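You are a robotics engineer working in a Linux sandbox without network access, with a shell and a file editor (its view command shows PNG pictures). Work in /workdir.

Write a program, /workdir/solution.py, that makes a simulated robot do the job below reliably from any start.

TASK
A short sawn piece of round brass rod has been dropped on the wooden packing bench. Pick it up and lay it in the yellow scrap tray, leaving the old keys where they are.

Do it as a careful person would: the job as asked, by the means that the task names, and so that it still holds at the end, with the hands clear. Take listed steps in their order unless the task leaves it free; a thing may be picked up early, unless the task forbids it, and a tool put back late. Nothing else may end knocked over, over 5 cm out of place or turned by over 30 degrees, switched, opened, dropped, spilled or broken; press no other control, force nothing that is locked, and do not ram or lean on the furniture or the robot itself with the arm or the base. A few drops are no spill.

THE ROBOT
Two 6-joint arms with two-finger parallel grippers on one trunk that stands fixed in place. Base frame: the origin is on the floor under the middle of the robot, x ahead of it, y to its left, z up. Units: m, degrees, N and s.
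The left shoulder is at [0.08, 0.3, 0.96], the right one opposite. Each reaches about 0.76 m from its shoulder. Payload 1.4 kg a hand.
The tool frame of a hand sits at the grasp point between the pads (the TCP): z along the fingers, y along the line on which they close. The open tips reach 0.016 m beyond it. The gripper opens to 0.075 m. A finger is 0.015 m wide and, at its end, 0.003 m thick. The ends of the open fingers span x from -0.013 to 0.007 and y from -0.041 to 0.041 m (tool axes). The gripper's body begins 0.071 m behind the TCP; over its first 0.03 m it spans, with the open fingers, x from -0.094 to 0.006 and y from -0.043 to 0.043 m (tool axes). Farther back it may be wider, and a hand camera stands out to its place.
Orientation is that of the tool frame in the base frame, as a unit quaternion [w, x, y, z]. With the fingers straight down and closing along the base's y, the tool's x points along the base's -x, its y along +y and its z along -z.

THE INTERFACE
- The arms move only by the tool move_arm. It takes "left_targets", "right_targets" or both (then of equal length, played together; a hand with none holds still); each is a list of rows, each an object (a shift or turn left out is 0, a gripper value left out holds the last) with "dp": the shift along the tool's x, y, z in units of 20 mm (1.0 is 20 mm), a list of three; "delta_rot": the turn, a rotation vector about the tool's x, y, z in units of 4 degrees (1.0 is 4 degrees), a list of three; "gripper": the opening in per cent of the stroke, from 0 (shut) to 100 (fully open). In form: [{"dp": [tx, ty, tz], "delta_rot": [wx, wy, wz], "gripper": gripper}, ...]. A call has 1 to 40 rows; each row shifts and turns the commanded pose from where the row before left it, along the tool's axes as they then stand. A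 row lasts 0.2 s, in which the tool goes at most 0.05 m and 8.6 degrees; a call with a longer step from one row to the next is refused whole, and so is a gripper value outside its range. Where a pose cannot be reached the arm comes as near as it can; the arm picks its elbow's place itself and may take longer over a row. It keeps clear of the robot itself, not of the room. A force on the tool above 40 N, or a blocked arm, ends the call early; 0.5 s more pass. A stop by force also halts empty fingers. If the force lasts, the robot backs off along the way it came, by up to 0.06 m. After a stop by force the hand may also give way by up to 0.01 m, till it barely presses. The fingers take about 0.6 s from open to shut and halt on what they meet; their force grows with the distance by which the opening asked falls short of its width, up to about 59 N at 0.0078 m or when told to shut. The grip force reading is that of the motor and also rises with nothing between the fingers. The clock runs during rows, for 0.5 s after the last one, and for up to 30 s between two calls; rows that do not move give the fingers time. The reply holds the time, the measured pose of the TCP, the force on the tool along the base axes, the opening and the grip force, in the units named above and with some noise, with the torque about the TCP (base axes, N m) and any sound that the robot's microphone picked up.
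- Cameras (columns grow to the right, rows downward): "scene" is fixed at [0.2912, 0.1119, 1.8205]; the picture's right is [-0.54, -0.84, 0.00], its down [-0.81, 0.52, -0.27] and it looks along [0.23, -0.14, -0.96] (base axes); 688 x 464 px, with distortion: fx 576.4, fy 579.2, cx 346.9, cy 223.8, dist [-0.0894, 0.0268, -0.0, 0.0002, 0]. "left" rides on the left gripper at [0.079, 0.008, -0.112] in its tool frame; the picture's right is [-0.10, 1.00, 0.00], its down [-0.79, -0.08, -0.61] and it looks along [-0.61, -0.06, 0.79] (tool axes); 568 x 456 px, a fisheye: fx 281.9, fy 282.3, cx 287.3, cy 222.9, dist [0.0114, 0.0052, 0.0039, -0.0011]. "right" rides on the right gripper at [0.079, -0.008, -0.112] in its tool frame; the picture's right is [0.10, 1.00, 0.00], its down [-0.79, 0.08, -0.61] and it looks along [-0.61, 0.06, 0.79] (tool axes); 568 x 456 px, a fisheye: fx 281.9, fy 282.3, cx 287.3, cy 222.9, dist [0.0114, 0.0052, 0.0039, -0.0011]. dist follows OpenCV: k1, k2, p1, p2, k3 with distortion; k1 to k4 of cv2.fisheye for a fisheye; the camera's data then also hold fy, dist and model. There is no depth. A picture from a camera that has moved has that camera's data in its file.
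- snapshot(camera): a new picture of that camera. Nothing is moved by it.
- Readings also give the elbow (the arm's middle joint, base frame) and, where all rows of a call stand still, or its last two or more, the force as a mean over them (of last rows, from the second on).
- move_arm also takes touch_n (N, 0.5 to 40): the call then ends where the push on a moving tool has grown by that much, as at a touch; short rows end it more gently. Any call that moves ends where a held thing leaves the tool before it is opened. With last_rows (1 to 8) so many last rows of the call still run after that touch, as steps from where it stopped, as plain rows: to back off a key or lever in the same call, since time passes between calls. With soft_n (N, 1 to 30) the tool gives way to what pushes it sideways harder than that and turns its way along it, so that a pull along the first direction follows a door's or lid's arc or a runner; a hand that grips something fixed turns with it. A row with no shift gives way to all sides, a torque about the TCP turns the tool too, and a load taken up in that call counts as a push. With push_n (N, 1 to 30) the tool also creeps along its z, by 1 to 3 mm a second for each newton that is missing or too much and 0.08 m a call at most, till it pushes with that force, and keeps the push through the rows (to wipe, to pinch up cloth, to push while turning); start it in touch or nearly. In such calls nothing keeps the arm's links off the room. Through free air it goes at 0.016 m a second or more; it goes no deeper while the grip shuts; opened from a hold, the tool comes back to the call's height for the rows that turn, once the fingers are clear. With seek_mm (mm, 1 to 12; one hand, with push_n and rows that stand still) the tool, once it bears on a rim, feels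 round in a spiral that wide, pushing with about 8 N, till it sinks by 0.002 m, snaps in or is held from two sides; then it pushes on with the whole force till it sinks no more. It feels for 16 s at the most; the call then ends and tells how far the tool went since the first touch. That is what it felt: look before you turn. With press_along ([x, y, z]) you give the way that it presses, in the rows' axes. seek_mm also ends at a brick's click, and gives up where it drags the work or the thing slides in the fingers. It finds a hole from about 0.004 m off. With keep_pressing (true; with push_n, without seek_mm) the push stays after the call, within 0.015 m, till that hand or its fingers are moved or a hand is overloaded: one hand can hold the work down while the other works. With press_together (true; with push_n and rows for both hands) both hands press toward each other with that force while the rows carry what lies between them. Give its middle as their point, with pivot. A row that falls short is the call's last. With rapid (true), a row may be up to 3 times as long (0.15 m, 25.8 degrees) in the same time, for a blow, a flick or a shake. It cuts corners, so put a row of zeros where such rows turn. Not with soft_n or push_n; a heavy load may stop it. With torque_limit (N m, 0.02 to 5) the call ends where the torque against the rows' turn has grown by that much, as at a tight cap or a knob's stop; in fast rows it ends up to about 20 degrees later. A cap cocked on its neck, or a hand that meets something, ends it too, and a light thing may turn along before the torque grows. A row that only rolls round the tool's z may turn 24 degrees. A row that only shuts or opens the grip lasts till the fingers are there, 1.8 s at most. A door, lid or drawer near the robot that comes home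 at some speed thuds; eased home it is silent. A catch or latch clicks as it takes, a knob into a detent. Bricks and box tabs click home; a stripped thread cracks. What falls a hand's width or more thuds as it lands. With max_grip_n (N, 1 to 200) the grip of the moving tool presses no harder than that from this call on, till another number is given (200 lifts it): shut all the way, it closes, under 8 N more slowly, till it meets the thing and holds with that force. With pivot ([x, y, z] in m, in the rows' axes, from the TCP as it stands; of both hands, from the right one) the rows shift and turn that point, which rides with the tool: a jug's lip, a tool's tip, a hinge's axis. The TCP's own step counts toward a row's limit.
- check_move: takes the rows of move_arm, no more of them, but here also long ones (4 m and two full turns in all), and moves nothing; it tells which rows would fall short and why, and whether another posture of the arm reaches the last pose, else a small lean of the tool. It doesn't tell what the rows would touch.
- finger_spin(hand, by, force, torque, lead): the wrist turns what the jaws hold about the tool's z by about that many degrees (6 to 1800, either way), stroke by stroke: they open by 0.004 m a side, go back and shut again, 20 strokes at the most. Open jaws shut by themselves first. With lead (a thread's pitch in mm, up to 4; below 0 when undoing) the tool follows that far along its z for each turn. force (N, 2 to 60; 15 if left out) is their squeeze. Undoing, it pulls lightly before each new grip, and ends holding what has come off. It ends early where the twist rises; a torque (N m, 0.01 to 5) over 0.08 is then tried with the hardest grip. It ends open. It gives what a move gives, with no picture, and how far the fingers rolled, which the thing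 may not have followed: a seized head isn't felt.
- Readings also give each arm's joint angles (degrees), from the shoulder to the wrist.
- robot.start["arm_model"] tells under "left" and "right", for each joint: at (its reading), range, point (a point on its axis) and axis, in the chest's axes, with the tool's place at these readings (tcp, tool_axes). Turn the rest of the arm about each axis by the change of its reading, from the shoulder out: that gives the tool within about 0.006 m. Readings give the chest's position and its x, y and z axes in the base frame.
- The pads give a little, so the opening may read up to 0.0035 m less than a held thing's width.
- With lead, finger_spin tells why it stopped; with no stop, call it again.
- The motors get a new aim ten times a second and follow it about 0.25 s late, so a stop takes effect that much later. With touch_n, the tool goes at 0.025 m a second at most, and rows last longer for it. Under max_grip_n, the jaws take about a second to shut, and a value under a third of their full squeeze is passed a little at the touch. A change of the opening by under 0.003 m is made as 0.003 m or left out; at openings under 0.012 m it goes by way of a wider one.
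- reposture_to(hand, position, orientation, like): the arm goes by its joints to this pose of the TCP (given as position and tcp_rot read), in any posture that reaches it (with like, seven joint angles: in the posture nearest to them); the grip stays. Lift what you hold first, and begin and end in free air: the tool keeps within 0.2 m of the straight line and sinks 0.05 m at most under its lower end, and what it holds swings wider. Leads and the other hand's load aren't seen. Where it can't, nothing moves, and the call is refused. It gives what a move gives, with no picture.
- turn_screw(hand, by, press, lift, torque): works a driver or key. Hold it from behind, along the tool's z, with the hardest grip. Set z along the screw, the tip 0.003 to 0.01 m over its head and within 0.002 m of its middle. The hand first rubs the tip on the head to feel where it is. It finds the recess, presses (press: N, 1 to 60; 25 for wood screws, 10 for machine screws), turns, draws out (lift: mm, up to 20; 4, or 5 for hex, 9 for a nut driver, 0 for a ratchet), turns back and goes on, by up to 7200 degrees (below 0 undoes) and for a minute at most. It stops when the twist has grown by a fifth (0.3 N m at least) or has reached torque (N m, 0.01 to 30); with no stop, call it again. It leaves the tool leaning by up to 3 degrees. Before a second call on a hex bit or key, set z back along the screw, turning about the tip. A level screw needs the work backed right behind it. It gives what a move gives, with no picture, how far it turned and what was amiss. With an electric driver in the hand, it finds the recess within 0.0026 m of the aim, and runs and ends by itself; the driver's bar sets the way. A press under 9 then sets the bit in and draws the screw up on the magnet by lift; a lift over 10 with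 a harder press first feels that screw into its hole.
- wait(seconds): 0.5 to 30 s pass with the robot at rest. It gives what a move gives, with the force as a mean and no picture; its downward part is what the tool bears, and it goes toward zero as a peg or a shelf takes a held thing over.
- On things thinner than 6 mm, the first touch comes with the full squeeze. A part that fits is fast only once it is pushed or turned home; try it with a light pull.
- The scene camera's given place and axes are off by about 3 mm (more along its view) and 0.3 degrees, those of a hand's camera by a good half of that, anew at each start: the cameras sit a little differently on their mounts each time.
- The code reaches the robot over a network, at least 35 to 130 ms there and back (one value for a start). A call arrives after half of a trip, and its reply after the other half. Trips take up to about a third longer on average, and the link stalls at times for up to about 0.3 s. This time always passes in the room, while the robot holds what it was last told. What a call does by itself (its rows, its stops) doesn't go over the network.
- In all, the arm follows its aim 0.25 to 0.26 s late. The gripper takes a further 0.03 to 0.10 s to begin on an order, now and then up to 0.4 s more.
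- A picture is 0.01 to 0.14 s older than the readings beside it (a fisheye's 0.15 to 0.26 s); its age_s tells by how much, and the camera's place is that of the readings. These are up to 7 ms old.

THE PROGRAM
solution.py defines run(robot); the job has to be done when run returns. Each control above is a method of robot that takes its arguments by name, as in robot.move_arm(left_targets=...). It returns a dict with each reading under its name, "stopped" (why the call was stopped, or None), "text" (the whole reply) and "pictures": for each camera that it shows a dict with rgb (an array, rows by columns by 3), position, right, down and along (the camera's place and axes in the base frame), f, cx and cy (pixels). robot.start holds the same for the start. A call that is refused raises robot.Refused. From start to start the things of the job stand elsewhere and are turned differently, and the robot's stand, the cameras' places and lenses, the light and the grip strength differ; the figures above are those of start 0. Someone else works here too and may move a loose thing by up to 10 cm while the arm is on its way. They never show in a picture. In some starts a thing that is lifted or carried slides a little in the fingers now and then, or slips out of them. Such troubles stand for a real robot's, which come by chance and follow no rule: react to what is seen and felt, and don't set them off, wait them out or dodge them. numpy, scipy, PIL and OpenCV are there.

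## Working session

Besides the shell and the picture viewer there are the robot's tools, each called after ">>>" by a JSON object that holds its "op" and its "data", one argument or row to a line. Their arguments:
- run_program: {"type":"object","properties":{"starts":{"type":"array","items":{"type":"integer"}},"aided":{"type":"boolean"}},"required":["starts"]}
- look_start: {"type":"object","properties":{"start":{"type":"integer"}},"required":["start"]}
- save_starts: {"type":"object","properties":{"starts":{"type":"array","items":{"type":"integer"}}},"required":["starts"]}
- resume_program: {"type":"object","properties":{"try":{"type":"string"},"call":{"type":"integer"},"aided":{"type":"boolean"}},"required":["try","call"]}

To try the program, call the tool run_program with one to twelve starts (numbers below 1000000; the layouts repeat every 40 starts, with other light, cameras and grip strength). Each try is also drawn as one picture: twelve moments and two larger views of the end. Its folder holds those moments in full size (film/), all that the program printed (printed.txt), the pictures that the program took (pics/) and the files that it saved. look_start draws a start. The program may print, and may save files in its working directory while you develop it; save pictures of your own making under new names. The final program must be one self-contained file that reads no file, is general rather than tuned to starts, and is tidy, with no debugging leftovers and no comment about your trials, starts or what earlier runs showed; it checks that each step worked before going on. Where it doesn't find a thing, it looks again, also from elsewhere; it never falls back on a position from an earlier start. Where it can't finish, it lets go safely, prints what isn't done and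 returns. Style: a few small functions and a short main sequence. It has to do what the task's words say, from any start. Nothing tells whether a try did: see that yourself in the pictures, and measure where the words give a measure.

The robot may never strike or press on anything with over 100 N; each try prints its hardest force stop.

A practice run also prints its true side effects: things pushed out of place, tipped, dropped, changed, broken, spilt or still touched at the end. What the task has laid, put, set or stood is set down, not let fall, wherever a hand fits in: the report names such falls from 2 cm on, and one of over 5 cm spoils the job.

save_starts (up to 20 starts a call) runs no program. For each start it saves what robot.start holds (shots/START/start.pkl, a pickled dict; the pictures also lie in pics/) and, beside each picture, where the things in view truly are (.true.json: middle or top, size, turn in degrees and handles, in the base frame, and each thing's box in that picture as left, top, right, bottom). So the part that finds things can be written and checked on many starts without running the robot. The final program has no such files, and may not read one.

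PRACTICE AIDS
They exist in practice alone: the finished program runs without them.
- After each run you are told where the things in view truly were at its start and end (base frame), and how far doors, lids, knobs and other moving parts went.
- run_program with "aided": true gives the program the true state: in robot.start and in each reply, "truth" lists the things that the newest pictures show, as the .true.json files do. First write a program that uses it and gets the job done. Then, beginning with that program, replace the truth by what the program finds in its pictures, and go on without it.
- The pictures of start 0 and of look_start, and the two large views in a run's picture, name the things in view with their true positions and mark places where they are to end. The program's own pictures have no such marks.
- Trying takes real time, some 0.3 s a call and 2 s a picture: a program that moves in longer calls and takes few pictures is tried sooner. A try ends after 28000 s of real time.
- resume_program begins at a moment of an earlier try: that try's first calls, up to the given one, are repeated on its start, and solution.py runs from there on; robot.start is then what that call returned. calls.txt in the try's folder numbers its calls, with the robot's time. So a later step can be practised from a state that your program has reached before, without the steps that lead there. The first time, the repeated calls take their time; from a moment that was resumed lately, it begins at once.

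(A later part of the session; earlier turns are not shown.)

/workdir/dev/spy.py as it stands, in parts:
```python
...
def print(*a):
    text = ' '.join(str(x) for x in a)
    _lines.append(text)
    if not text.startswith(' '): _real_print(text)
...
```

```bash
cd /workdir && cat dev/kin.py dev/ik.py dev/e6.py; python3 - <<'E'
import pickle
s=pickle.load(open('shots/0/start.pkl','rb'))
print([k for k in s])
for j in s['arm_model']['left']['joints'] if 'joints' in s['arm_model']['left'] else [s['arm_model']['left']]: print(j)
L=pickle.load(open('runs/013_start4/log.pkl','rb'))
for c,cam,r,last in L[:6]:
    print(c,cam,[k for k in last if k not in('pictures','text','truth')][:30])
    print(last['text'][:900])
E
```

```text
import numpy as np, pickle
from scipy.spatial.transform import Rotation as Rot
def fk_model(m,q,chest=np.array([0,0,0.96])):
    R=np.eye(3); t=np.zeros(3); pts=[]
    for at,p,a,qq in zip(m['at'],m['point'],m['axis'],q):
        p=np.array(p);a=np.array(a,float)
        pts.append((R@p+t+chest,R@a))
        if np.linalg.norm(a)<.5: continue
        Q=Rot.from_rotvec(a/np.linalg.norm(a)*np.radians(qq-at)).as_matrix()
        t=t+R@(p-Q@p); R=R@Q
    return R@np.array(m['tcp'])+t+chest, R@np.array(m['tool_axes']).T, pts
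if __name__=='__main__':
    np.set_printoptions(precision=4,suppress=True)
    for s in (0,21):
      d=pickle.load(open(f'shots/{s}/start.pkl','rb'))
      for h in ('left','right'):
        m=d['arm_model'][h]
        for q in ([0,0,0,90,0,90,0],[10,0,0,90,0,100,0],[0,0,0,90,0,90,10]):
            p,R,pts=fk_model(m,q); print(s,h,q,p,R[:,0],R[:,2]); 
            if q[0]==0 and q[-1]==0: print(np.array([np.r_[a,b] for a,b in pts]))
import numpy as np
from scipy.spatial.transform import Rotation as Rot
UP=np.array([0,0,1.])
L1,L2,OFF=0.264,np.hypot(.245,.06),np.degrees(np.arctan2(.06,.245))
def ik(side,p,R):
    """returns (wrist distance, q1,q2,e,q4,q5,q6) vectorised; unmirrored signs"""
    x,z=R[...,0],R[...,2]
    P=p-0.1663*z-0.044*x-np.array([0.06,0.3*side,0.96])
    az=np.arctan2(P[...,1],P[...,0])
    r=np.stack([np.cos(az),np.sin(az),0*az],-1); n=np.stack([-np.sin(az),np.cos(az),0*az],-1)
    zr,zn=(z*r).sum(-1),(z*n).sum(-1)
    pitch=np.arctan2(-z[...,2],zr)
    q5=np.arcsin(np.clip(zn,-1,1))
    u5=r*np.sin(pitch)[...,None]+UP*np.cos(pitch)[...,None]
    q6=np.arctan2((R[...,1]*u5).sum(-1),-(x*u5).sum(-1))
    wr=np.hypot(P[...,0],P[...,1])-0.02-0.074*np.cos(pitch); wz=P[...,2]+0.074*np.sin(pitch)
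    d=np.hypot(wr,wz)
    bend=np.arccos(np.clip((d*d-L1*L1-L2*L2)/(2*L1*L2),-1,1))
    q2=np.arctan2(wr,wz)-np.arctan2(L2*np.sin(bend),L1+L2*np.cos(bend))
    e=np.degrees(bend)+OFF
    q4=np.degrees(pitch-q2)-e+90
    return d,np.degrees(az),np.degrees(q2),e,q4,np.degrees(q5),np.degrees(q6)
def frames(yaw,al,be):
    a=np.array([np.cos(yaw),np.sin(yaw),0]); n=np.array([-np.sin(yaw),np.cos(yaw),0])
    R0=np.column_stack([-a,n,-UP])
    return (Rot.from_rotvec(np.outer(np.radians(be),a))*Rot.from_rotvec(np.outer(-np.radians(al),n))).as_matrix()@R0
if __name__=='__main__':
    import json,pickle
    from kin import fk_model
    d=pickle.load(open('shots/0/start.pkl','rb'))
    for h,s in(('left',1),('right',-1)):
        p,R,_=fk_model(d['arm_model'][h],[20,50,0,50,40,120,70]); print(np.round(ik(s,p,R),2))
    A,B,S=[g.ravel() for g in np.meshgrid(np.arange(-65,66,2.5),np.arange(-65,66,2.5),[-.022,0,.022])]
    body=np.array([[x,y,z] for x in(-.094,.006) for y in(-.043,.043) for z in(-.071,-.101)])
    def best(c,yaw,side,cc=0.025,bc=0.008,dm=0.509):
        out=None
        for f in(0,np.pi):
            R=frames(yaw+f,A,B); a=np.array([np.cos(yaw),np.sin(yaw),0])
            p=c+S[:,None]*a; p[:,2]=0.888
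            dd,_,q2,e,q4,q5,q6=ik(side,p,R)
            cam=p[:,2]+R[:,2]@np.array([.079,.008*side,-.112])-0.88
            bz=(p[:,2,None]+R[:,2]@body.T).min(1)-0.88
            ok=(dd<dm)&(abs(q4)<84)&(abs(q5)<80)&(abs(q6)<112)&(cam>cc)&(bz>bc)
            cost=abs(B)*3+abs(A)+abs(S)*300+1e6*~ok
            i=cost.argmin()
            if ok[i] and(out is None or cost[i]<out[0]): out=(cost[i],A[i],B[i],S[i],q5[i],q6[i],cam[i]*1000,bz[i]*1000)
        return None if out is None else 'a%4.0f b%4.0f s%6.3f q5%4.0f q6%5.0f cam%3.0f body%3.0f'%out[1:]
    for i in range(40):
        t=json.load(open(f'shots/{i}/pics/000_scene.true.json'))['things']
        r=[x for x in t if x['name']=='plug follower'][0]
        print(i,'L',best(np.array(r['centre']),np.radians(r['yaw']),1),' | R',best(np.array(r['centre']),np.radians(r['yaw']),-1))


def probe(robot):
    hands = [Hand(robot, "left"), Hand(robot, "right")]
    for h in hands:
        h.reading = robot.last; o = h.outward; h.take_aim_from_reading()
    clear_hands(hands)
    tray = None
    for k, picture in enumerate(views(hands)):
        seen = find_tray(picture, tray); ts = find_tray.score
        tray = tray or seen
        if not seen: print(' probe', k, 'no tray'); continue
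        a = find_in_tray(picture, seen); sa = find_bar.score
        b = find_on_bench(picture, seen); sb = find_bar.score
        f = lambda r: r and '%s %d' % (np.round(r.xy + tray.xy - seen.xy, 3), r.heading)
        print(' probe', k, 'tray', np.round(seen.xy - tray.xy, 3), seen.heading, '%.2f' % ts, '| in', f(a), '%.3f' % sa, '| bench', f(b), '%.3f' % sb)
    return hands
_main = run
def run(robot):
    hands = probe(robot)
    global Hand
    H = Hand
    Hand = lambda robot, name: hands[name == 'right']
    _main(robot)
    Hand = lambda robot, name: hands[name == 'right']
    probe(robot)
['stopped', 'text', 't', 'left_position', 'left_tcp_rot', 'left_wrist_force', 'left_wrist_torque', 'left_gripper_width', 'left_gripper_force', 'left_joint angles', 'left_elbow', 'right_position', 'right_tcp_rot', 'right_wrist_force', 'right_wrist_torque', 'right_gripper_width', 'right_gripper_force', 'right_joint angles', 'right_elbow', 'chest position', 'chest axes', 'pictures', 'arm_model']
{'at': [-0.29, 26.65, 0.0, 93.25, 59.94, 90.39, -0.23], 'range': [[-148.0, 173.0], [-88.0, 118.0], [0.0, 0.0], [2.0, 175.0], [-88.0, 88.0], [2.0, 178.0], [-118.0, 118.0]], 'point': [[0.06, 0.3, -0.0409], [0.08, 0.3001, 0.0], [0.08, 0.3001, 0.0], [0.1984, 0.3007, 0.236], [0.4407, 0.3019, 0.1658], [0.4804, 0.3022, 0.0919], [0.441, 0.3022, 0.0565]], 'axis': [[0.0, 0.0, -1.0], [-0.0051, 1.0, 0.0], [0.0, 0.0, 0.0], [-0.0051, 1.0, 0.0], [-0.0051, 1.0, 0.0], [1.0, 0.0051, 0.0028], [-0.0027, -0.0068, 1.0]], 'slides': [False, False, False, False, False, False, False], 'tcp': [0.3974, 0.303, -0.0746], 'tool_axes': [[-1.0, -0.0011, -0.0027], [-0.0011, 1.0, 0.0068], [0.0027, 0.0068, -1.0]]}
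views scene ['stopped', 't', 'left_position', 'left_tcp_rot', 'left_wrist_force', 'left_wrist_torque', 'left_gripper_width', 'left_gripper_force', 'left_joint angles', 'left_elbow', 'right_position', 'right_tcp_rot', 'right_wrist_force', 'right_wrist_torque', 'right_gripper_width', 'right_gripper_force', 'right_joint angles', 'right_elbow', "right joints allow a turn about the tool's z of", 'chest position', 'chest axes']
t: 4.8
left_position: [0.3204, 0.3012, 0.98]
left_tcp_rot: [-0.005, -0.001, 1.0, -0.002]
left_wrist_force: [3.7, 0.1, 1.7]
left_wrist_torque: [-0.02, 0.1, -0.01]
left_gripper_width: 0.075
left_gripper_force: 0.0
left_joint angles: [-0.3, 7.5, 0.0, 96.7, 76.4, 89.8, -0.2]
left_elbow: [0.1152, 0.3001, 1.222]
right_position: [0.3216, -0.2996, 0.9791]
right_tcp_rot: [-0.003, -0.002, 1.0, 0.0]
right_wrist_force: [4.0, 0.2, 1.1]
right_wrist_torque: [-0.01, 0.01, -0.02]
right_gripper_width: 0.075
right_gripper_force: 0.1
right_joint angles: [0.1, 7.7, 0.0, 96.7, 76.1, 90.0, -0.2]
right_elbow: [0.115, -0.2997, 1.2221]
right joints allow a turn about the tool's z of: [120.0, -120.0]
chest position: [-0.0, -0.0, 0.9601]
chest axes: [[1.0, 0.0, 0.0], [0.0, 1.0, 0.0], [0.0, 0.0, 1.0]]
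views scene ['stopped', 't', 'left_position', 'left_tcp_rot', 'left_wrist_force', 'left_wrist_torque', 'left_gripper_width', 'left_gripper_force', 'left_joint angles', 'left_elbow', 'right_position', 'right_tcp_rot', 'right_wrist_force', 'right_wrist_torque', 'right_gripper_width', 'right_gripper_force', 'right_joint angles', 'right_elbow', 'right hand out of reach, approached as far as the arm can', "right joints allow a turn about the tool's z of", 'chest position', 'chest axes']
t: 12.6
left_position: [0.3989, 0.1793, 1.0502]
left_tcp_rot: [0.091, 0.168, 0.981, -0.018]
left_wrist_force: [-1.1, 0.1, -2.0]
left_wrist_torque: [0.0, -0.03, 0.05]
left_gripper_width: 0.075
left_gripper_force: 0.1
left_joint angles: [19.5, 23.3, 0.0, 59.1, 87.0, 89.8, 0.1]
left_elbow: [0.1771, 0.2591, 1.2031]
right_position: [0.3979, -0.4216, 1.0514]
right_tcp_rot: [0.087, 0.169, 0.982, -0.016]
right_wrist_force: [-7.1, 2.7, -5.6]
right_wrist_torque: [-0.03, -0.08, 0.0]
right_gripper_width: 0.075
right_gripper_force: 0.1
right_joint angles: [-19.7, 23.7, 0.0, 58.3, 87.9, 90.1, -0.2]
right_elbow: [0.179, -0.3421, 1.2021]
right hand out of reach, approached as far as the arm can: row 11 (row 11: joint 4 at its end (1 is at the shoulder); short by 0.01 m and 0.0 degrees)
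right joints allow a turn about the tool's z of: [120.0, -120.0]
chest position: [-0.0, -0.0, 0.9601]
chest axes: [[1.0
views left ['stopped', 't', 'left_position', 'left_tcp_rot', 'left_wrist_force', 'left_wrist_torque', 'left_gripper_width', 'left_gripper_force', 'left_joint angles', 'left_elbow', 'right_position', 'right_tcp_rot', 'right_wrist_force', 'right_wrist_torque', 'right_gripper_width', 'right_gripper_force', 'right_joint angles', 'right_elbow', 'right hand out of reach, approached as far as the arm can', "right joints allow a turn about the tool's z of", 'chest position', 'chest axes']
t: 12.6
left_position: [0.3989, 0.1793, 1.0502]
left_tcp_rot: [0.091, 0.168, 0.981, -0.018]
left_wrist_force: [-1.1, 0.1, -2.0]
left_wrist_torque: [0.0, -0.03, 0.05]
left_gripper_width: 0.075
left_gripper_force: 0.1
left_joint angles: [19.5, 23.3, 0.0, 59.1, 87.0, 89.8, 0.1]
left_elbow: [0.1771, 0.2591, 1.2031]
right_position: [0.3979, -0.4216, 1.0514]
right_tcp_rot: [0.087, 0.169, 0.982, -0.016]
right_wrist_force: [-7.1, 2.7, -5.6]
right_wrist_torque: [-0.03, -0.08, 0.0]
right_gripper_width: 0.075
right_gripper_force: 0.1
right_joint angles: [-19.7, 23.7, 0.0, 58.3, 87.9, 90.1, -0.2]
right_elbow: [0.179, -0.3421, 1.2021]
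right hand out of reach, approached as far as the arm can: row 11 (row 11: joint 4 at its end (1 is at the shoulder); short by 0.01 m and 0.0 degrees)
right joints allow a turn about the tool's z of: [120.0, -120.0]
chest position: [-0.0, -0.0, 0.9601]
chest axes: [[1.0
views right ['stopped', 't', 'left_position', 'left_tcp_rot', 'left_wrist_force', 'left_wrist_torque', 'left_gripper_width', 'left_gripper_force', 'left_joint angles', 'left_elbow', 'right_position', 'right_tcp_rot', 'right_wrist_force', 'right_wrist_torque', 'right_gripper_width', 'right_gripper_force', 'right_joint angles', 'right_elbow', 'right hand out of reach, approached as far as the arm can', "right joints allow a turn about the tool's z of", 'chest position', 'chest axes']
t: 12.6
left_position: [0.3989, 0.1793, 1.0502]
left_tcp_rot: [0.091, 0.168, 0.981, -0.018]
left_wrist_force: [-1.1, 0.1, -2.0]
left_wrist_torque: [0.0, -0.03, 0.05]
left_gripper_width: 0.075
left_gripper_force: 0.1
left_joint angles: [19.5, 23.3, 0.0, 59.1, 87.0, 89.8, 0.1]
left_elbow: [0.1771, 0.2591, 1.2031]
right_position: [0.3979, -0.4216, 1.0514]
right_tcp_rot: [0.087, 0.169, 0.982, -0.016]
right_wrist_force: [-7.1, 2.7, -5.6]
right_wrist_torque: [-0.03, -0.08, 0.0]
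right_gripper_width: 0.075
right_gripper_force: 0.1
right_joint angles: [-19.7, 23.7, 0.0, 58.3, 87.9, 90.1, -0.2]
right_elbow: [0.179, -0.3421, 1.2021]
right hand out of reach, approached as far as the arm can: row 11 (row 11: joint 4 at its end (1 is at the shoulder); short by 0.01 m and 0.0 degrees)
right joints allow a turn about the tool's z of: [120.0, -120.0]
chest position: [-0.0, -0.0, 0.9601]
chest axes: [[1.0
views scene ['stopped', 't', 'left_position', 'left_tcp_rot', 'left_wrist_force', 'left_wrist_torque', 'left_gripper_width', 'left_gripper_force', 'left_joint angles', 'left_elbow', 'right_position', 'right_tcp_rot', 'right_wrist_force', 'right_wrist_torque', 'right_gripper_width', 'right_gripper_force', 'right_joint angles', 'right_elbow', "right joints allow a turn about the tool's z of", 'chest position', 'chest axes']
t: 32.5
left_position: [0.3979, 0.4234, 1.0508]
left_tcp_rot: [0.09, -0.17, 0.981, 0.016]
left_wrist_force: [-4.9, -2.2, -3.4]
left_wrist_torque: [0.0, -0.05, -0.02]
left_gripper_width: 0.075
left_gripper_force: 0.1
left_joint angles: [-20.0, 23.4, 0.0, 58.8, 87.3, 90.0, -0.3]
left_elbow: [0.177, 0.343, 1.2022]
right_position: [0.3955, -0.1778, 1.0507]
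right_tcp_rot: [0.091, -0.171, 0.981, 0.017]
right_wrist_force: [-6.2, -3.0, -5.3]
right_wrist_torque: [0.02, -0.03, -0.04]
right_gripper_width: 0.075
right_gripper_force: 0.1
right_joint angles: [19.9, 22.5, 0.0, 60.1, 86.8, 89.8, 0.1]
right_elbow: [0.174, -0.259, 1.2041]
right joints allow a turn about the tool's z of: [120.0, -120.0]
chest position: [-0.0, -0.0, 0.9601]
chest axes: [[1.0, 0.0, 0.0], [0.0, 1.0, 0.0], [0.0, 0.0, 1.0]]
views left ['stopped', 't', 'left_position', 'left_tcp_rot', 'left_wrist_force', 'left_wrist_torque', 'left_gripper_width', 'left_gripper_force', 'left_joint angles', 'left_elbow', 'right_position', 'right_tcp_rot', 'right_wrist_force', 'right_wrist_torque', 'right_gripper_width', 'right_gripper_force', 'right_joint angles', 'right_elbow', "right joints allow a turn about the tool's z of", 'chest position', 'chest axes']
t: 32.5
left_position: [0.3979, 0.4234, 1.0508]
left_tcp_rot: [0.09, -0.17, 0.981, 0.016]
left_wrist_force: [-4.9, -2.2, -3.4]
left_wrist_torque: [0.0, -0.05, -0.02]
left_gripper_width: 0.075
left_gripper_force: 0.1
left_joint angles: [-20.0, 23.4, 0.0, 58.8, 87.3, 90.0, -0.3]
left_elbow: [0.177, 0.343, 1.2022]
right_position: [0.3955, -0.1778, 1.0507]
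right_tcp_rot: [0.091, -0.171, 0.981, 0.017]
right_wrist_force: [-6.2, -3.0, -5.3]
right_wrist_torque: [0.02, -0.03, -0.04]
right_gripper_width: 0.075
right_gripper_force: 0.1
right_joint angles: [19.9, 22.5, 0.0, 60.1, 86.8, 89.8, 0.1]
right_elbow: [0.174, -0.259, 1.2041]
right joints allow a turn about the tool's z of: [120.0, -120.0]
chest position: [-0.0, -0.0, 0.9601]
chest axes: [[1.0, 0.0, 0.0], [0.0, 1.0, 0.0], [0.0, 0.0, 1.0]]
```

```bash
cd /workdir && ls runs/013_start4 runs/013_start5; cat runs/013_start5/log.txt | cut -c1-220 | head -120
```

```text
runs/013_start4:
calls.txt
film
film.png
log.pkl
log.txt
pics
printed.txt
solution.py

runs/013_start5:
calls.txt
film
film.png
log.pkl
log.txt
pics
printed.txt
solution.py
   2.4 l travel.move            [0.3203, 0.2972, 0.9796] e[ 0. -1. -0.] F[ 3. -0.  2.] w0.0750 g0  ROD [0.81, 0.083, 0.886] y157.0 t0 TRAY [0.692, -0.193] y87.0
   4.7 r travel.move            [0.3223, -0.3025, 0.9784] e[ 2. -0. -2.] F[3. 1. 2.] w0.0750 g0  ROD [0.81, 0.083, 0.886] y157.0 t0
      snap 0 scene  ROD [0.81, 0.083, 0.886] y157.0 t0
 probe 0 tray [0. 0.] 87 0.99 | in None 0.045 | bench [0.807 0.091] 155 0.086
   9.8 l travel.move            [0.4075, 0.1703, 1.0524] e[ 10.  -4. -28.] F[-1.  1. -2.] w0.0750 g0  ROD [0.81, 0.083, 0.886] y157.0 t0
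  12.5 r travel.move            [0.3965, -0.4246, 1.0515] e[ -1.   2. -28.] F[-5.  2. -4.] w0.0750 g0  ROD [0.81, 0.083, 0.886] y157.0 t0
      snap 1 scene  ROD [0.81, 0.083, 0.886] y157.0 t0
      snap 2 left  ROD [0.81, 0.083, 0.886] y157.0 t0
      snap 3 right  ROD [0.81, 0.083, 0.886] y157.0 t0
  15.7 l travel.move            [0.3218, 0.299, 0.9485] e[  2.   1. -31.] F[4. 0. 1.] w0.0750 g0  ROD [0.81, 0.083, 0.886] y157.0 t0
  18.7 r travel.move            [0.3213, -0.3024, 0.9502] e[  1.  -0. -30.] F[ 3. -1.  1.] w0.0750 g0  ROD [0.81, 0.083, 0.886] y157.0 t0
 probe 1 tray [0. 0.] 87 0.99 | in None 0.045 | bench [0.807 0.091] 155 0.086
 probe 2 tray [-0.008 -0.01 ] 87 -0.03 | in [ 0.693 -0.205] 150 0.057 | bench [ 0.833 -0.174] 145 0.105
 probe 3 tray [-0.006 -0.014] 84 0.43 | in [ 0.69  -0.129] 175 0.104 | bench [0.796 0.061] 155 0.050
  29.7 l travel.move            [0.4112, 0.4247, 1.0524] e[ 12.   4. -28.] F[-8. -4. -6.] w0.0750 g0  ROD [0.81, 0.083, 0.886] y157.0 t0
  32.8 r travel.move            [0.3983, -0.1814, 1.0526] e[ -1.  -2. -27.] F[-9. -3. -6.] w0.0750 g0  ROD [0.81, 0.083, 0.886] y157.0 t0
      snap 4 scene  ROD [0.81, 0.083, 0.886] y157.0 t0
      snap 5 left  ROD [0.81, 0.083, 0.886] y157.0 t0
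      snap 6 right  ROD [0.81, 0.083, 0.886] y157.0 t0
  36.0 l travel.move            [0.3206, 0.299, 0.9492] e[  1.   1. -31.] F[4. 0. 2.] w0.0750 g0  ROD [0.81, 0.083, 0.886] y157.0 t0
  39.0 r travel.move            [0.3219, -0.301, 0.9514] e[  2.   1. -29.] F[6. 0. 2.] w0.0750 g0  ROD [0.81, 0.083, 0.886] y157.0 t0
 probe 4 tray [0. 0.] 87 0.99 | in None 0.045 | bench [0.807 0.092] 155 0.088
 probe 5 no tray
 probe 6 tray [-0.018 -0.016] 81 0.12 | in [ 0.692 -0.177] 10 0.112 | bench [0.803 0.068] 150 0.103
      snap 7 scene  ROD [0.81, 0.083, 0.886] y157.0 t0
   survey Thing(xy=array([0.8064, 0.0913]), heading=155) 0.08593085 Thing(xy=array([ 0.692, -0.186]), heading=87)
   draw left 10.04632271969749 [   0.784     0.1022    0.899  -110.6195    0.       68.    ] [-0.1123  0.0423  0.      0.      0.      0.    ] (np.float64(0.505907602115882), np.True_) 0
  56.7 l travel.move            [0.7777, 0.1026, 0.923] e[ -3.  -0. -26.] F[-4.  1. -1.] w0.0000 g39  ROD [0.807, 0.178, 0.886] y157.0 t0
      snap 8 left  ROD [0.807, 0.178, 0.886] y157.0 t0
   sideways None 0.045 [   0.784     0.1022    0.899  -110.6195    0.       68.    ]
      snap 9 scene  ROD [0.807, 0.178, 0.886] y157.0 t0
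Setback: the rod is no longer where it was.
  65.5 l travel.move            [0.3196, 0.2989, 0.95] e[ -0.   1. -30.] F[ 3. -1.  1.] w0.0000 g39  ROD [0.807, 0.178, 0.886] y157.0 t0
      snap 10 scene  ROD [0.807, 0.178, 0.886] y157.0 t0
   survey Thing(xy=array([0.8032, 0.1867]), heading=155) 0.12794898 Thing(xy=array([ 0.692, -0.186]), heading=87)
   draw left 5.508860068126143 [   0.7998    0.1902    0.8998 -108.6702    0.       65.    ] [-0.1137  0.0384  0.      0.      0.      0.    ] (np.float64(0.5067669708525989), np.True_) 0
  74.7 l travel.move            [0.7913, 0.1903, 0.9255] e[ -3.  -1. -24.] F[-11.   1.   0.] w0.0000 g39  ROD [0.808, 0.178, 0.886] y157.0 t0
      snap 11 left  ROD [0.808, 0.178, 0.886] y157.0 t0
   sideways [0.0097 0.0071 0.     0.     0.     0.    ] 0.08274371 [   0.7998    0.1902    0.8998 -108.6702    0.       65.    ]
      snap 12 scene  ROD [0.808, 0.178, 0.886] y157.0 t0
  78.7 l sink.move              [0.8022, 0.1885, 0.9215] e[ 3. -2.  2.] F[-10.   2.   3.] w0.0000 g39  ROD [0.813, 0.177, 0.886] y156.0 t0
  79.9 l sink.move              [0.8076, 0.1875, 0.9204] e[ 8. -3. 21.] F[-6.  0.  4.] w0.0000 g39  ROD [0.819, 0.176, 0.886] y156.0 t0
  83.4 l draw_nearer.move       [0.7018, 0.2232, 0.9194] e[16. -5. 20.] F[ 8. -1.  2.] w0.0000 g39  ROD [0.721, 0.209, 0.886] y155.0 t0
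  90.0 l travel.move            [0.3184, 0.2987, 0.9501] e[ -2.   1. -30.] F[4. 0. 1.] w0.0000 g39  ROD [0.701, 0.212, 0.886] y157.0 t0
      snap 13 scene  ROD [0.701, 0.212, 0.886] y157.0 t0
   survey Thing(xy=array([0.6993, 0.2199]), heading=155) 0.12976721 Thing(xy=array([ 0.692, -0.186]), heading=87)
   grip left 2.5 [  0.6724   0.232    0.8973 -17.1441  40.       4.    ] 0.02 0.07
  97.5 l travel.move            [0.6614, 0.2356, 0.9254] e[ -3.   3. -24.] F[-12.   1.  -4.] w0.0699 g0  ROD [0.701, 0.212, 0.886] y157.0 t0
      snap 14 left  ROD [0.701, 0.212, 0.886] y157.0 t0
   sideways [-0.0027 -0.0077  0.      0.      0.      0.    ] 0.16526787 [  0.6724   0.232    0.8997 -17.1441  40.       4.    ]
      snap 15 scene  ROD [0.701, 0.212, 0.886] y157.0 t0
 101.0 l pick_up.move           [0.6633, 0.2276, 0.9218] e[ -2.   3. -23.] F[-4.  0.  0.] w0.0699 g0  ROD [0.701, 0.212, 0.886] y157.0 t0
 102.2 l sink.move              [0.6686, 0.226, 0.9116] e[-1.  2. -8.] F[4. 0. 8.] w0.0696 g0  ROD [0.701, 0.212, 0.886] y157.0 t0
 103.8 l sink.move              [0.668, 0.2263, 0.909] e[-2.  2. 19.] F[ 2.  1. 14.] w0.0696 g0  ROD [0.701, 0.212, 0.886] y157.0 t0
 104.5 l sink.move              [0.6678, 0.2264, 0.9087] e[-2.  2. 22.] F[-0.  2. 14.] w0.0696 g0  ROD [0.701, 0.212, 0.886] y157.0 t0
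 108.3 l pick_up.shut           [0.6774, 0.2161, 0.9084] e[ 8. -8. 23.] F[-6.  0.  7.] w0.0120 g49  ROD [0.712, 0.208, 0.888] y161.0 t2
 111.1 l lift.move              [0.6514, 0.225, 0.9408] e[ -5.  -1. -28.] F[-5.  1. -0.] w0.0120 g49  ROD [0.683, 0.217, 0.914] y161.0 t5
   lay 13.775416466387403 [  0.5391  -0.0812   0.8984   8.334   40.     -15.    ] felt 0.011091662935835966 rod [ 0.5589 -0.0783] Thing(xy=array([ 0.692, -0.186]), heading=87)
 115.1 l carry.move             [0.5307, -0.0731, 0.9422] e[ -1.   3. -27.] F[-0.  0.  0.] w0.0120 g49  ROD [0.572, -0.055, 0.911] y-173.0 t12
      snap 16 scene  ROD [0.572, -0.055, 0.911] y-173.0 t12
   tray Thing(xy=array([ 0.692, -0.186]), heading=87) 0.9890685677528381
 118.4 l lay_down.move          [0.5303, -0.0735, 0.9421] e[ -2.   2. -27.] F[1. 1. 1.] w0.0120 g49  ROD [0.571, -0.056, 0.911] y-173.0 t12
 119.8 l sink.move              [0.5435, -0.082, 0.9175] e[  4.  -1. -12.] F[ 8. -7.  5.] w0.0120 g49  ROD [0.585, -0.064, 0.888] y-173.0 t13
 121.3 l sink.move              [0.5516, -0.0897, 0.9161] e[13. -9. 21.] F[ 3. -4. 10.] w0.0120 g49  ROD [0.595, -0.072, 0.89] y-172.0 t15
   height 0.006623105322587142
 122.3 l let_go.move            [0.5507, -0.088, 0.9166] e[12. -7.  6.] F[-4.  4.  3.] w0.0120 g49  ROD [0.595, -0.071, 0.89] y-173.0 t15
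 123.8 l let_go.move            [0.5528, -0.0914, 0.9218] e[ 14. -10.  12.] F[ 3. -3.  1.] w0.0288 g0  ROD [0.596, -0.073, 0.886] y-169.0 t1
 126.4 l lift.move              [0.5196, -0.0654, 0.9593] e[ -8.   7. -22.] F[-2.  3.  0.] w0.0288 g0  ROD [0.594, -0.071, 0.886] y-176.0 t0
 131.0 l travel.move            [0.3133, 0.3007, 0.9074] e[ -7.   3. -73.] F[ 4. -1.  1.] w0.0288 g0  ROD [0.594, -0.071, 0.886] y-176.0 t0
      snap 17 scene  ROD [0.594, -0.071, 0.886] y-176.0 t0
   survey Thing(xy=array([ 0.5928, -0.0627]), heading=5) 0.11056647 Thing(xy=array([ 0.692, -0.186]), heading=87)
   grip right 0.0 [ 0.585  -0.0632  0.8971  4.0074 35.      0.    ] 0 0.07
 138.2 r travel.move            [0.5853, -0.0644, 0.9294] e[  0.  -1. -18.] F[ 0. -0.  3.] w0.0699 g0  ROD [0.594, -0.071, 0.886] y-176.0 t0
      snap 18 right  ROD [0.594, -0.071, 0.886] y-176.0 t0
   sideways [ 0.0014 -0.01    0.      0.      0.      0.    ] 0.105618514 [ 0.585  -0.0632  0.8971  4.0074 35.      0.    ]
      snap 19 scene  ROD [0.594, -0.071, 0.886] y-176.0 t0
 141.3 r pick_up.move           [0.5826, -0.0718, 0.9091] e[ -4.   1. -33.] F[6. 5. 2.] w0.0699 g0  ROD [0.594, -0.071, 0.886] y-176.0 t0
 142.5 r sink.move              [0.5833, -0.072, 0.8953] e[ -3.   1. -22.] F[9. 5. 7.] w0.0699 g0  ROD [0.594, -0.071, 0.886] y-176.0 t0
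 144.5 r sink.move              [0.5833, -0.0719, 0.8928] e[-3.  1. 20.] F[-2.  2. 16.] w0.0699 g0  ROD [0.594, -0.071, 0.886] y-176.0 t0
 145.2 r sink.move              [0.5833, -0.0719, 0.8927] e[-3.  1. 22.] F[-4.  0. 17.] w0.0699 g0  ROD [0.594, -0.071, 0.886] y-176.0 t0
 147.8 r pick_up.shut           [0.6006, -0.0659, 0.8922] e[14.  7. 21.] F[-7. -2. 10.] w0.0111 g51  ROD [0.605, -0.064, 0.887] y-174.0 t1
 150.5 r lift.move              [0.5849, -0.0735, 0.9282] e[ -1.  -0. -24.] F[-2.  0.  1.] w0.0111 g52  ROD [0.587, -0.071, 0.919] y-174.0 t6
   lay 6.909926375811956 [  0.6923  -0.1951   0.8991  77.      35.     -30.    ] felt -0.004921467763081222 rod [ 0.6923 -0.1951] Thing(xy=array([ 0.692, -0.186]), heading=87)
 154.2 r carry.move             [0.6828, -0.1954, 0.9282] e[ -3.   1. -26.] F[6. 1. 2.] w0.0111 g51  ROD [0.687, -0.191, 0.923] y-106.0 t33
      snap 20 scene  ROD [0.687, -0.191, 0.923] y-106.0 t33
   tray Thing(xy=array([ 0.692, -0.184]), heading=87) 0.34657867860794067
 157.1 r lay_down.move          [0.6828, -0.1956, 0.9277] e[ -3.   1. -26.] F[-1.  1. -0.] w0.0111 g50  ROD [0.687, -0.191, 0.923] y-106.0 t33
 158.6 r sink.move              [0.6939, -0.1938, 0.898] e[  2.   1. -16.] F[4. 1. 3.] w0.0111 g51  ROD [0.699, -0.189, 0.893] y-106.0 t34
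 160.4 r sink.move              [0.7109, -0.1908, 0.8949] e[19.  4. 19.] F[-0.  1.  6.] w0.0111 g51  ROD [0.716, -0.186, 0.893] y-106.0 t39 TRAY [0.708, -0.19] y90.0
 161.1 r sink.move              [0.7124, -0.1903, 0.8948] e[20.  5. 22.] F[2. 1. 6.] w0.0111 g52  ROD [0.718, -0.185, 0.893] y-106.0 t40 TRAY [0.71, -0.19] y90.0
   height 0.0006438417301766197
 162.1 r let_go.move            [0.7115, -0.1906, 0.8954] e[19.  5.  7.] F[-1. -1.  2.] w0.0111 g51  ROD [0.717, -0.185, 0.893] y-105.0 t40
 163.3 r let_go.move            [0.7139, -0.1907, 0.9012] e[22.  4. 12.] F[-1.  0.  2.] w0.0279 g0  ROD [0.722, -0.187, 0.889] y-106.0 t0 TRAY [0.707, -0.189] y90.0
 165.8 r lift.move              [0.6798, -0.1953, 0.9355] e[ -4.   1. -26.] F[-9. -0. -1.] w0.0282 g0  ROD [0.716, -0.188, 0.889] y-106.0 t0 TRAY [0.7, -0.19] y89.0
 171.0 r travel.move            [0.3212, -0.3017, 0.9501] e[  1.   1. -30.] F[3. 1. 1.] w0.0282 g0  ROD [0.716, -0.188, 0.889] y-106.0 t0
      snap 21 scene  ROD [0.716, -0.188, 0.889] y-106.0 t0
   survey Thing(xy=array([ 0.7045, -0.1726]), heading=75) 0.10894684 Thing(xy=array([ 0.7  , -0.184]), heading=90)
Done: the rod lies in the yellow tray.
 174.5 l travel.move            [0.3186, 0.2977, 0.9809] e[-1. -0.  1.] F[-4.  2. -2.] w0.0288 g0  ROD [0.716, -0.188, 0.889] y-106.0 t0
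 175.9 r travel.move            [0.3174, -0.303, 0.9768] e[-3. -1. -3.] F[ 0.  1. -1.] w0.0282 g0  ROD [0.716, -0.188, 0.889] y-106.0 t0
      snap 22 scene  ROD [0.716, -0.188, 0.889] y-106.0 t0
 probe 0 tray [0. 0.] 90 0.96 | in [ 0.705 -0.172] 75 0.110 | bench None 0.045
 180.5 l travel.move            [0.4102, 0.1707, 1.0521] e[ 13.  -4. -28.] F[-6.  2. -4.] w0.0288 g0  ROD [0.716, -0.188, 0.889] y-106.0 t0
 183.2 r travel.move            [0.3924, -0.4269, 1.0526] e[ -5.  -1. -27.] F[-6.  3. -5.] w0.0282 g0  ROD [0.716, -0.188, 0.889] y-106.0 t0
      snap 23 scene  ROD [0.716, -0.188, 0.889] y-106.0 t0
      snap 24 left  ROD [0.716, -0.188, 0.889] y-106.0 t0
      snap 25 right  ROD [0.716, -0.188, 0.889] y-106.0 t0
 186.4 l travel.move            [0.3234, 0.2969, 0.9479] e[  3.  -1. -32.] F[ 3. -0.  0.] w0.0288 g0  ROD [0.716, -0.188, 0.889] y-106.0 t0
 189.4 r travel.move            [0.3178, -0.3043, 0.9494] e[ -2.  -2. -31.] F[ 3. -1.  1.] w0.0282 g0  ROD [0.716, -0.188, 0.889] y-106.0 t0
 probe 1 tray [0. 0.] 90 0.96 | in [ 0.705 -0.172] 75 0.109 | bench None 0.045
 probe 2 tray [ 0.034 -0.1  ] 90 0.13 | in [ 0.687 -0.152] 130 0.103 | bench None 0.045
 probe 3 tray [-0.006 -0.014] 87 0.48 | in [ 0.698 -0.127] 175 0.087 | bench None 0.045
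 198.8 l travel.move            [0.4117, 0.4232, 1.0513] e[ 12.   3. -29.] F[-8. -3. -8.] w0.0288 g0  ROD [0.716, -0.188, 0.889] y-106.0 t0
 201.8 r travel.move            [0.3969, -0.1841, 1.051] e[ -2.  -4. -29.] F[-8. -2. -7.] w0.0282 g0  ROD [0.716, -0.188, 0.889] y-106.0 t0
      snap 26 scene  ROD [0.716, -0.188, 0.889] y-106.0 t0
      snap 27 left  ROD [0.716, -0.188, 0.889] y-106.0 t0
      snap 28 right  ROD [0.716, -0.188, 0.889] y-106.0 t0
 205.0 l travel.move            [0.3245, 0.2966, 0.95] e[  5.  -1. -30.] F[4. 1. 1.] w0.0288 g0  ROD [0.716, -0.188, 0.889] y-106.0 t0
 207.9 r travel.move            [0.3193, -0.3018, 0.949] e[ -1.   1. -31.] F[3. 1. 1.] w0.0282 g0  ROD [0.716, -0.188, 0.889] y-106.0 t0
 probe 4 tray [0. 0.] 90 0.95 | in [ 0.705 -0.172] 75 0.115 | bench None 0.045
```

```bash
cd /workdir && python3 - <<'E'
import pickle,glob,re
for f in sorted(glob.glob('runs/01[123]*/log.pkl')):
    L=pickle.load(open(f,'rb'))
    seen=set()
    for i,(c,cam,r,last) in enumerate(L):
        ks=[k for k in last if not re.match(r'(left|right)_|pictures|text|truth|t$|stopped|chest|arm_model|.*joints allow',k)]
        if ks and last['t'] not in seen:
            seen.add(last['t'])
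            print(f,i,c,last['t'],[(k,last[k]) for k in ks])
E
```

```text
runs/011_start5/log.pkl 3 views 25.8 [('stops so far', '1, the hardest at 40 N')]
runs/011_start5/log.pkl 4 sideways_error 35.5 [('stops so far', '1, the hardest at 40 N')]
runs/011_start5/log.pkl 6 views 46.6 [('stops so far', '2, the hardest at 40 N')]
runs/011_start5/log.pkl 7 sideways_error 56.3 [('stops so far', '2, the hardest at 40 N')]
runs/011_start5/log.pkl 9 views 71.4 [('stops so far', '2, the hardest at 40 N')]
runs/011_start5/log.pkl 10 sideways_error 80.8 [('stops so far', '2, the hardest at 40 N')]
runs/011_start5/log.pkl 12 views 97.1 [('stops so far', '2, the hardest at 40 N')]
runs/011_start5/log.pkl 13 sideways_error 106.7 [('stops so far', '2, the hardest at 40 N')]
runs/011_start5/log.pkl 15 views 117.1 [('stops so far', '3, the hardest at 40 N')]
runs/011_start5/log.pkl 16 sideways_error 126.6 [('stops so far', '3, the hardest at 40 N')]
runs/011_start5/log.pkl 18 views 136.7 [('stops so far', '4, the hardest at 40 N')]
runs/011_start5/log.pkl 19 sideways_error 146.3 [('stops so far', '4, the hardest at 40 N')]
runs/011_start5/log.pkl 21 views 156.7 [('stops so far', '5, the hardest at 40 N')]
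runs/011_start5/log.pkl 22 sideways_error 166.2 [('stops so far', '5, the hardest at 40 N')]
runs/011_start5/log.pkl 24 views 182.1 [('stops so far', '5, the hardest at 40 N')]
runs/011_start5/log.pkl 25 sideways_error 191.6 [('stops so far', '5, the hardest at 40 N')]
runs/011_start5/log.pkl 27 views 206.9 [('stops so far', '5, the hardest at 40 N')]
runs/011_start5/log.pkl 28 sideways_error 216.3 [('stops so far', '5, the hardest at 40 N')]
runs/011_start5/log.pkl 30 views 231.8 [('stops so far', '5, the hardest at 40 N')]
runs/011_start5/log.pkl 31 sideways_error 241.5 [('stops so far', '5, the hardest at 40 N')]
runs/011_start5/log.pkl 33 views 256.7 [('stops so far', '5, the hardest at 40 N')]
runs/011_start5/log.pkl 34 sideways_error 266.3 [('stops so far', '5, the hardest at 40 N')]
runs/011_start5/log.pkl 36 views 282.1 [('stops so far', '5, the hardest at 40 N')]
runs/013_start21/log.pkl 1 views 12.9 [('right hand out of reach, approached as far as the arm can', 'row 11 (row 11: joint 4 at its end (1 is at the shoulder); short by 0.009 m and 0.0 degrees)')]
runs/013_start21/log.pkl 16 views 127.7 [('right hand out of reach, approached as far as the arm can', 'row 11 (row 11: joint 4 at its end (1 is at the shoulder); short by 0.009 m and 0.0 degrees)')]
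runs/013_start22/log.pkl 1 views 12.6 [('right hand out of reach, approached as far as the arm can', 'row 11 (row 11: joint 4 at its end (1 is at the shoulder); short by 0.009 m and 0.0 degrees)')]
runs/013_start22/log.pkl 126 views 682.7 [('right hand out of reach, approached as far as the arm can', 'row 11 (row 11: joint 4 at its end (1 is at the shoulder); short by 0.008 m and 0.0 degrees)')]
runs/013_start24/log.pkl 1 views 12.3 [('right hand out of reach, approached as far as the arm can', 'row 11 (row 11: joint 4 at its end (1 is at the shoulder); short by 0.009 m and 0.0 degrees)')]
runs/013_start24/log.pkl 124 views 685.0 [('right hand out of reach, approached as far as the arm can', 'row 11 (row 11: joint 4 at its end (1 is at the shoulder); short by 0.01 m and 0.0 degrees)')]
runs/013_start4/log.pkl 1 views 12.6 [('right hand out of reach, approached as far as the arm can', 'row 11 (row 11: joint 4 at its end (1 is at the shoulder); short by 0.01 m and 0.0 degrees)')]
runs/013_start4/log.pkl 122 views 740.1 [('right hand out of reach, approached as far as the arm can', 'row 11 (row 11: joint 4 at its end (1 is at the shoulder); short by 0.008 m and 0.0 degrees)')]
runs/013_start5/log.pkl 1 views 12.5 [('right hand out of reach, approached as far as the arm can', 'row 11 (row 11: joint 4 at its end (1 is at the shoulder); short by 0.009 m and 0.0 degrees)')]
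runs/013_start5/log.pkl 23 views 183.2 [('right hand out of reach, approached as far as the arm can', 'row 11 (row 11: joint 4 at its end (1 is at the shoulder); short by 0.01 m and 0.0 degrees)')]
```

```bash
cd /workdir && cat runs/013_start5/calls.txt | head -70 | cut -c1-250; for f in runs/011*/log.txt runs/012*/log.txt; do echo $f $(grep -E 'travel.move' $f | grep -oE 'e\[[^]]*\]' | tr -d 'e[]' | awk '{z=$3; if (z<mn) mn=z; if (z>mx) mx=z} END {print mn, mx}'); done
```

```text
1 2.4 s move_arm
2 4.7 s move_arm
3 4.8 s snapshot
4 9.8 s move_arm
5 12.5 s move_arm
6 12.6 s snapshot
7 12.7 s snapshot
8 12.7 s snapshot
9 15.7 s move_arm
10 18.7 s move_arm
11 29.7 s move_arm
12 32.8 s move_arm
13 32.9 s snapshot
14 33.0 s snapshot
15 33.0 s snapshot
16 36.0 s move_arm
17 39.0 s move_arm
18 46.9 s snapshot
19 56.7 s move_arm
20 56.8 s snapshot
21 56.9 s snapshot
22 65.5 s move_arm
23 65.6 s snapshot
24 74.7 s move_arm
25 74.7 s snapshot
26 74.9 s snapshot
27 78.7 s move_arm
28 79.9 s move_arm
29 83.4 s move_arm
30 90.0 s move_arm
31 90.1 s snapshot
32 97.5 s move_arm
33 97.6 s snapshot
34 97.8 s snapshot
35 101.0 s move_arm
36 102.2 s move_arm
37 103.8 s move_arm
38 104.5 s move_arm
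39 108.3 s move_arm
40 111.1 s move_arm
41 115.1 s move_arm
42 115.2 s snapshot
43 118.4 s move_arm
44 119.8 s move_arm
45 121.3 s move_arm
46 122.3 s move_arm
47 123.8 s move_arm
48 126.4 s move_arm
49 131.0 s move_arm
50 131.0 s snapshot
51 138.2 s move_arm
52 138.3 s snapshot
53 138.4 s snapshot
54 141.3 s move_arm
55 142.5 s move_arm
56 144.5 s move_arm
57 145.2 s move_arm
58 147.8 s move_arm
59 150.5 s move_arm
60 154.2 s move_arm
61 154.3 s snapshot
62 157.1 s move_arm
63 158.6 s move_arm
64 160.4 s move_arm
65 161.1 s move_arm
66 162.1 s move_arm
67 163.3 s move_arm
68 165.8 s move_arm
69 171.0 s move_arm
70 171.1 s snapshot
runs/011_start0/log.txt -2. 6.
runs/011_start14/log.txt -1. 1.
runs/011_start15/log.txt -8. 1.
runs/011_start18/log.txt -6. 1.
runs/011_start21/log.txt 5.
runs/011_start26/log.txt -3. 6.
runs/011_start28/log.txt -2. 9.
runs/011_start3/log.txt 8.
runs/011_start31/log.txt -3. 9.
runs/011_start36/log.txt -3. 5.
runs/011_start37/log.txt -1. 4.
runs/011_start5/log.txt -2. 58.
runs/012*/log.txtgrep: runs/012*/log.txt: No such file or directory
```

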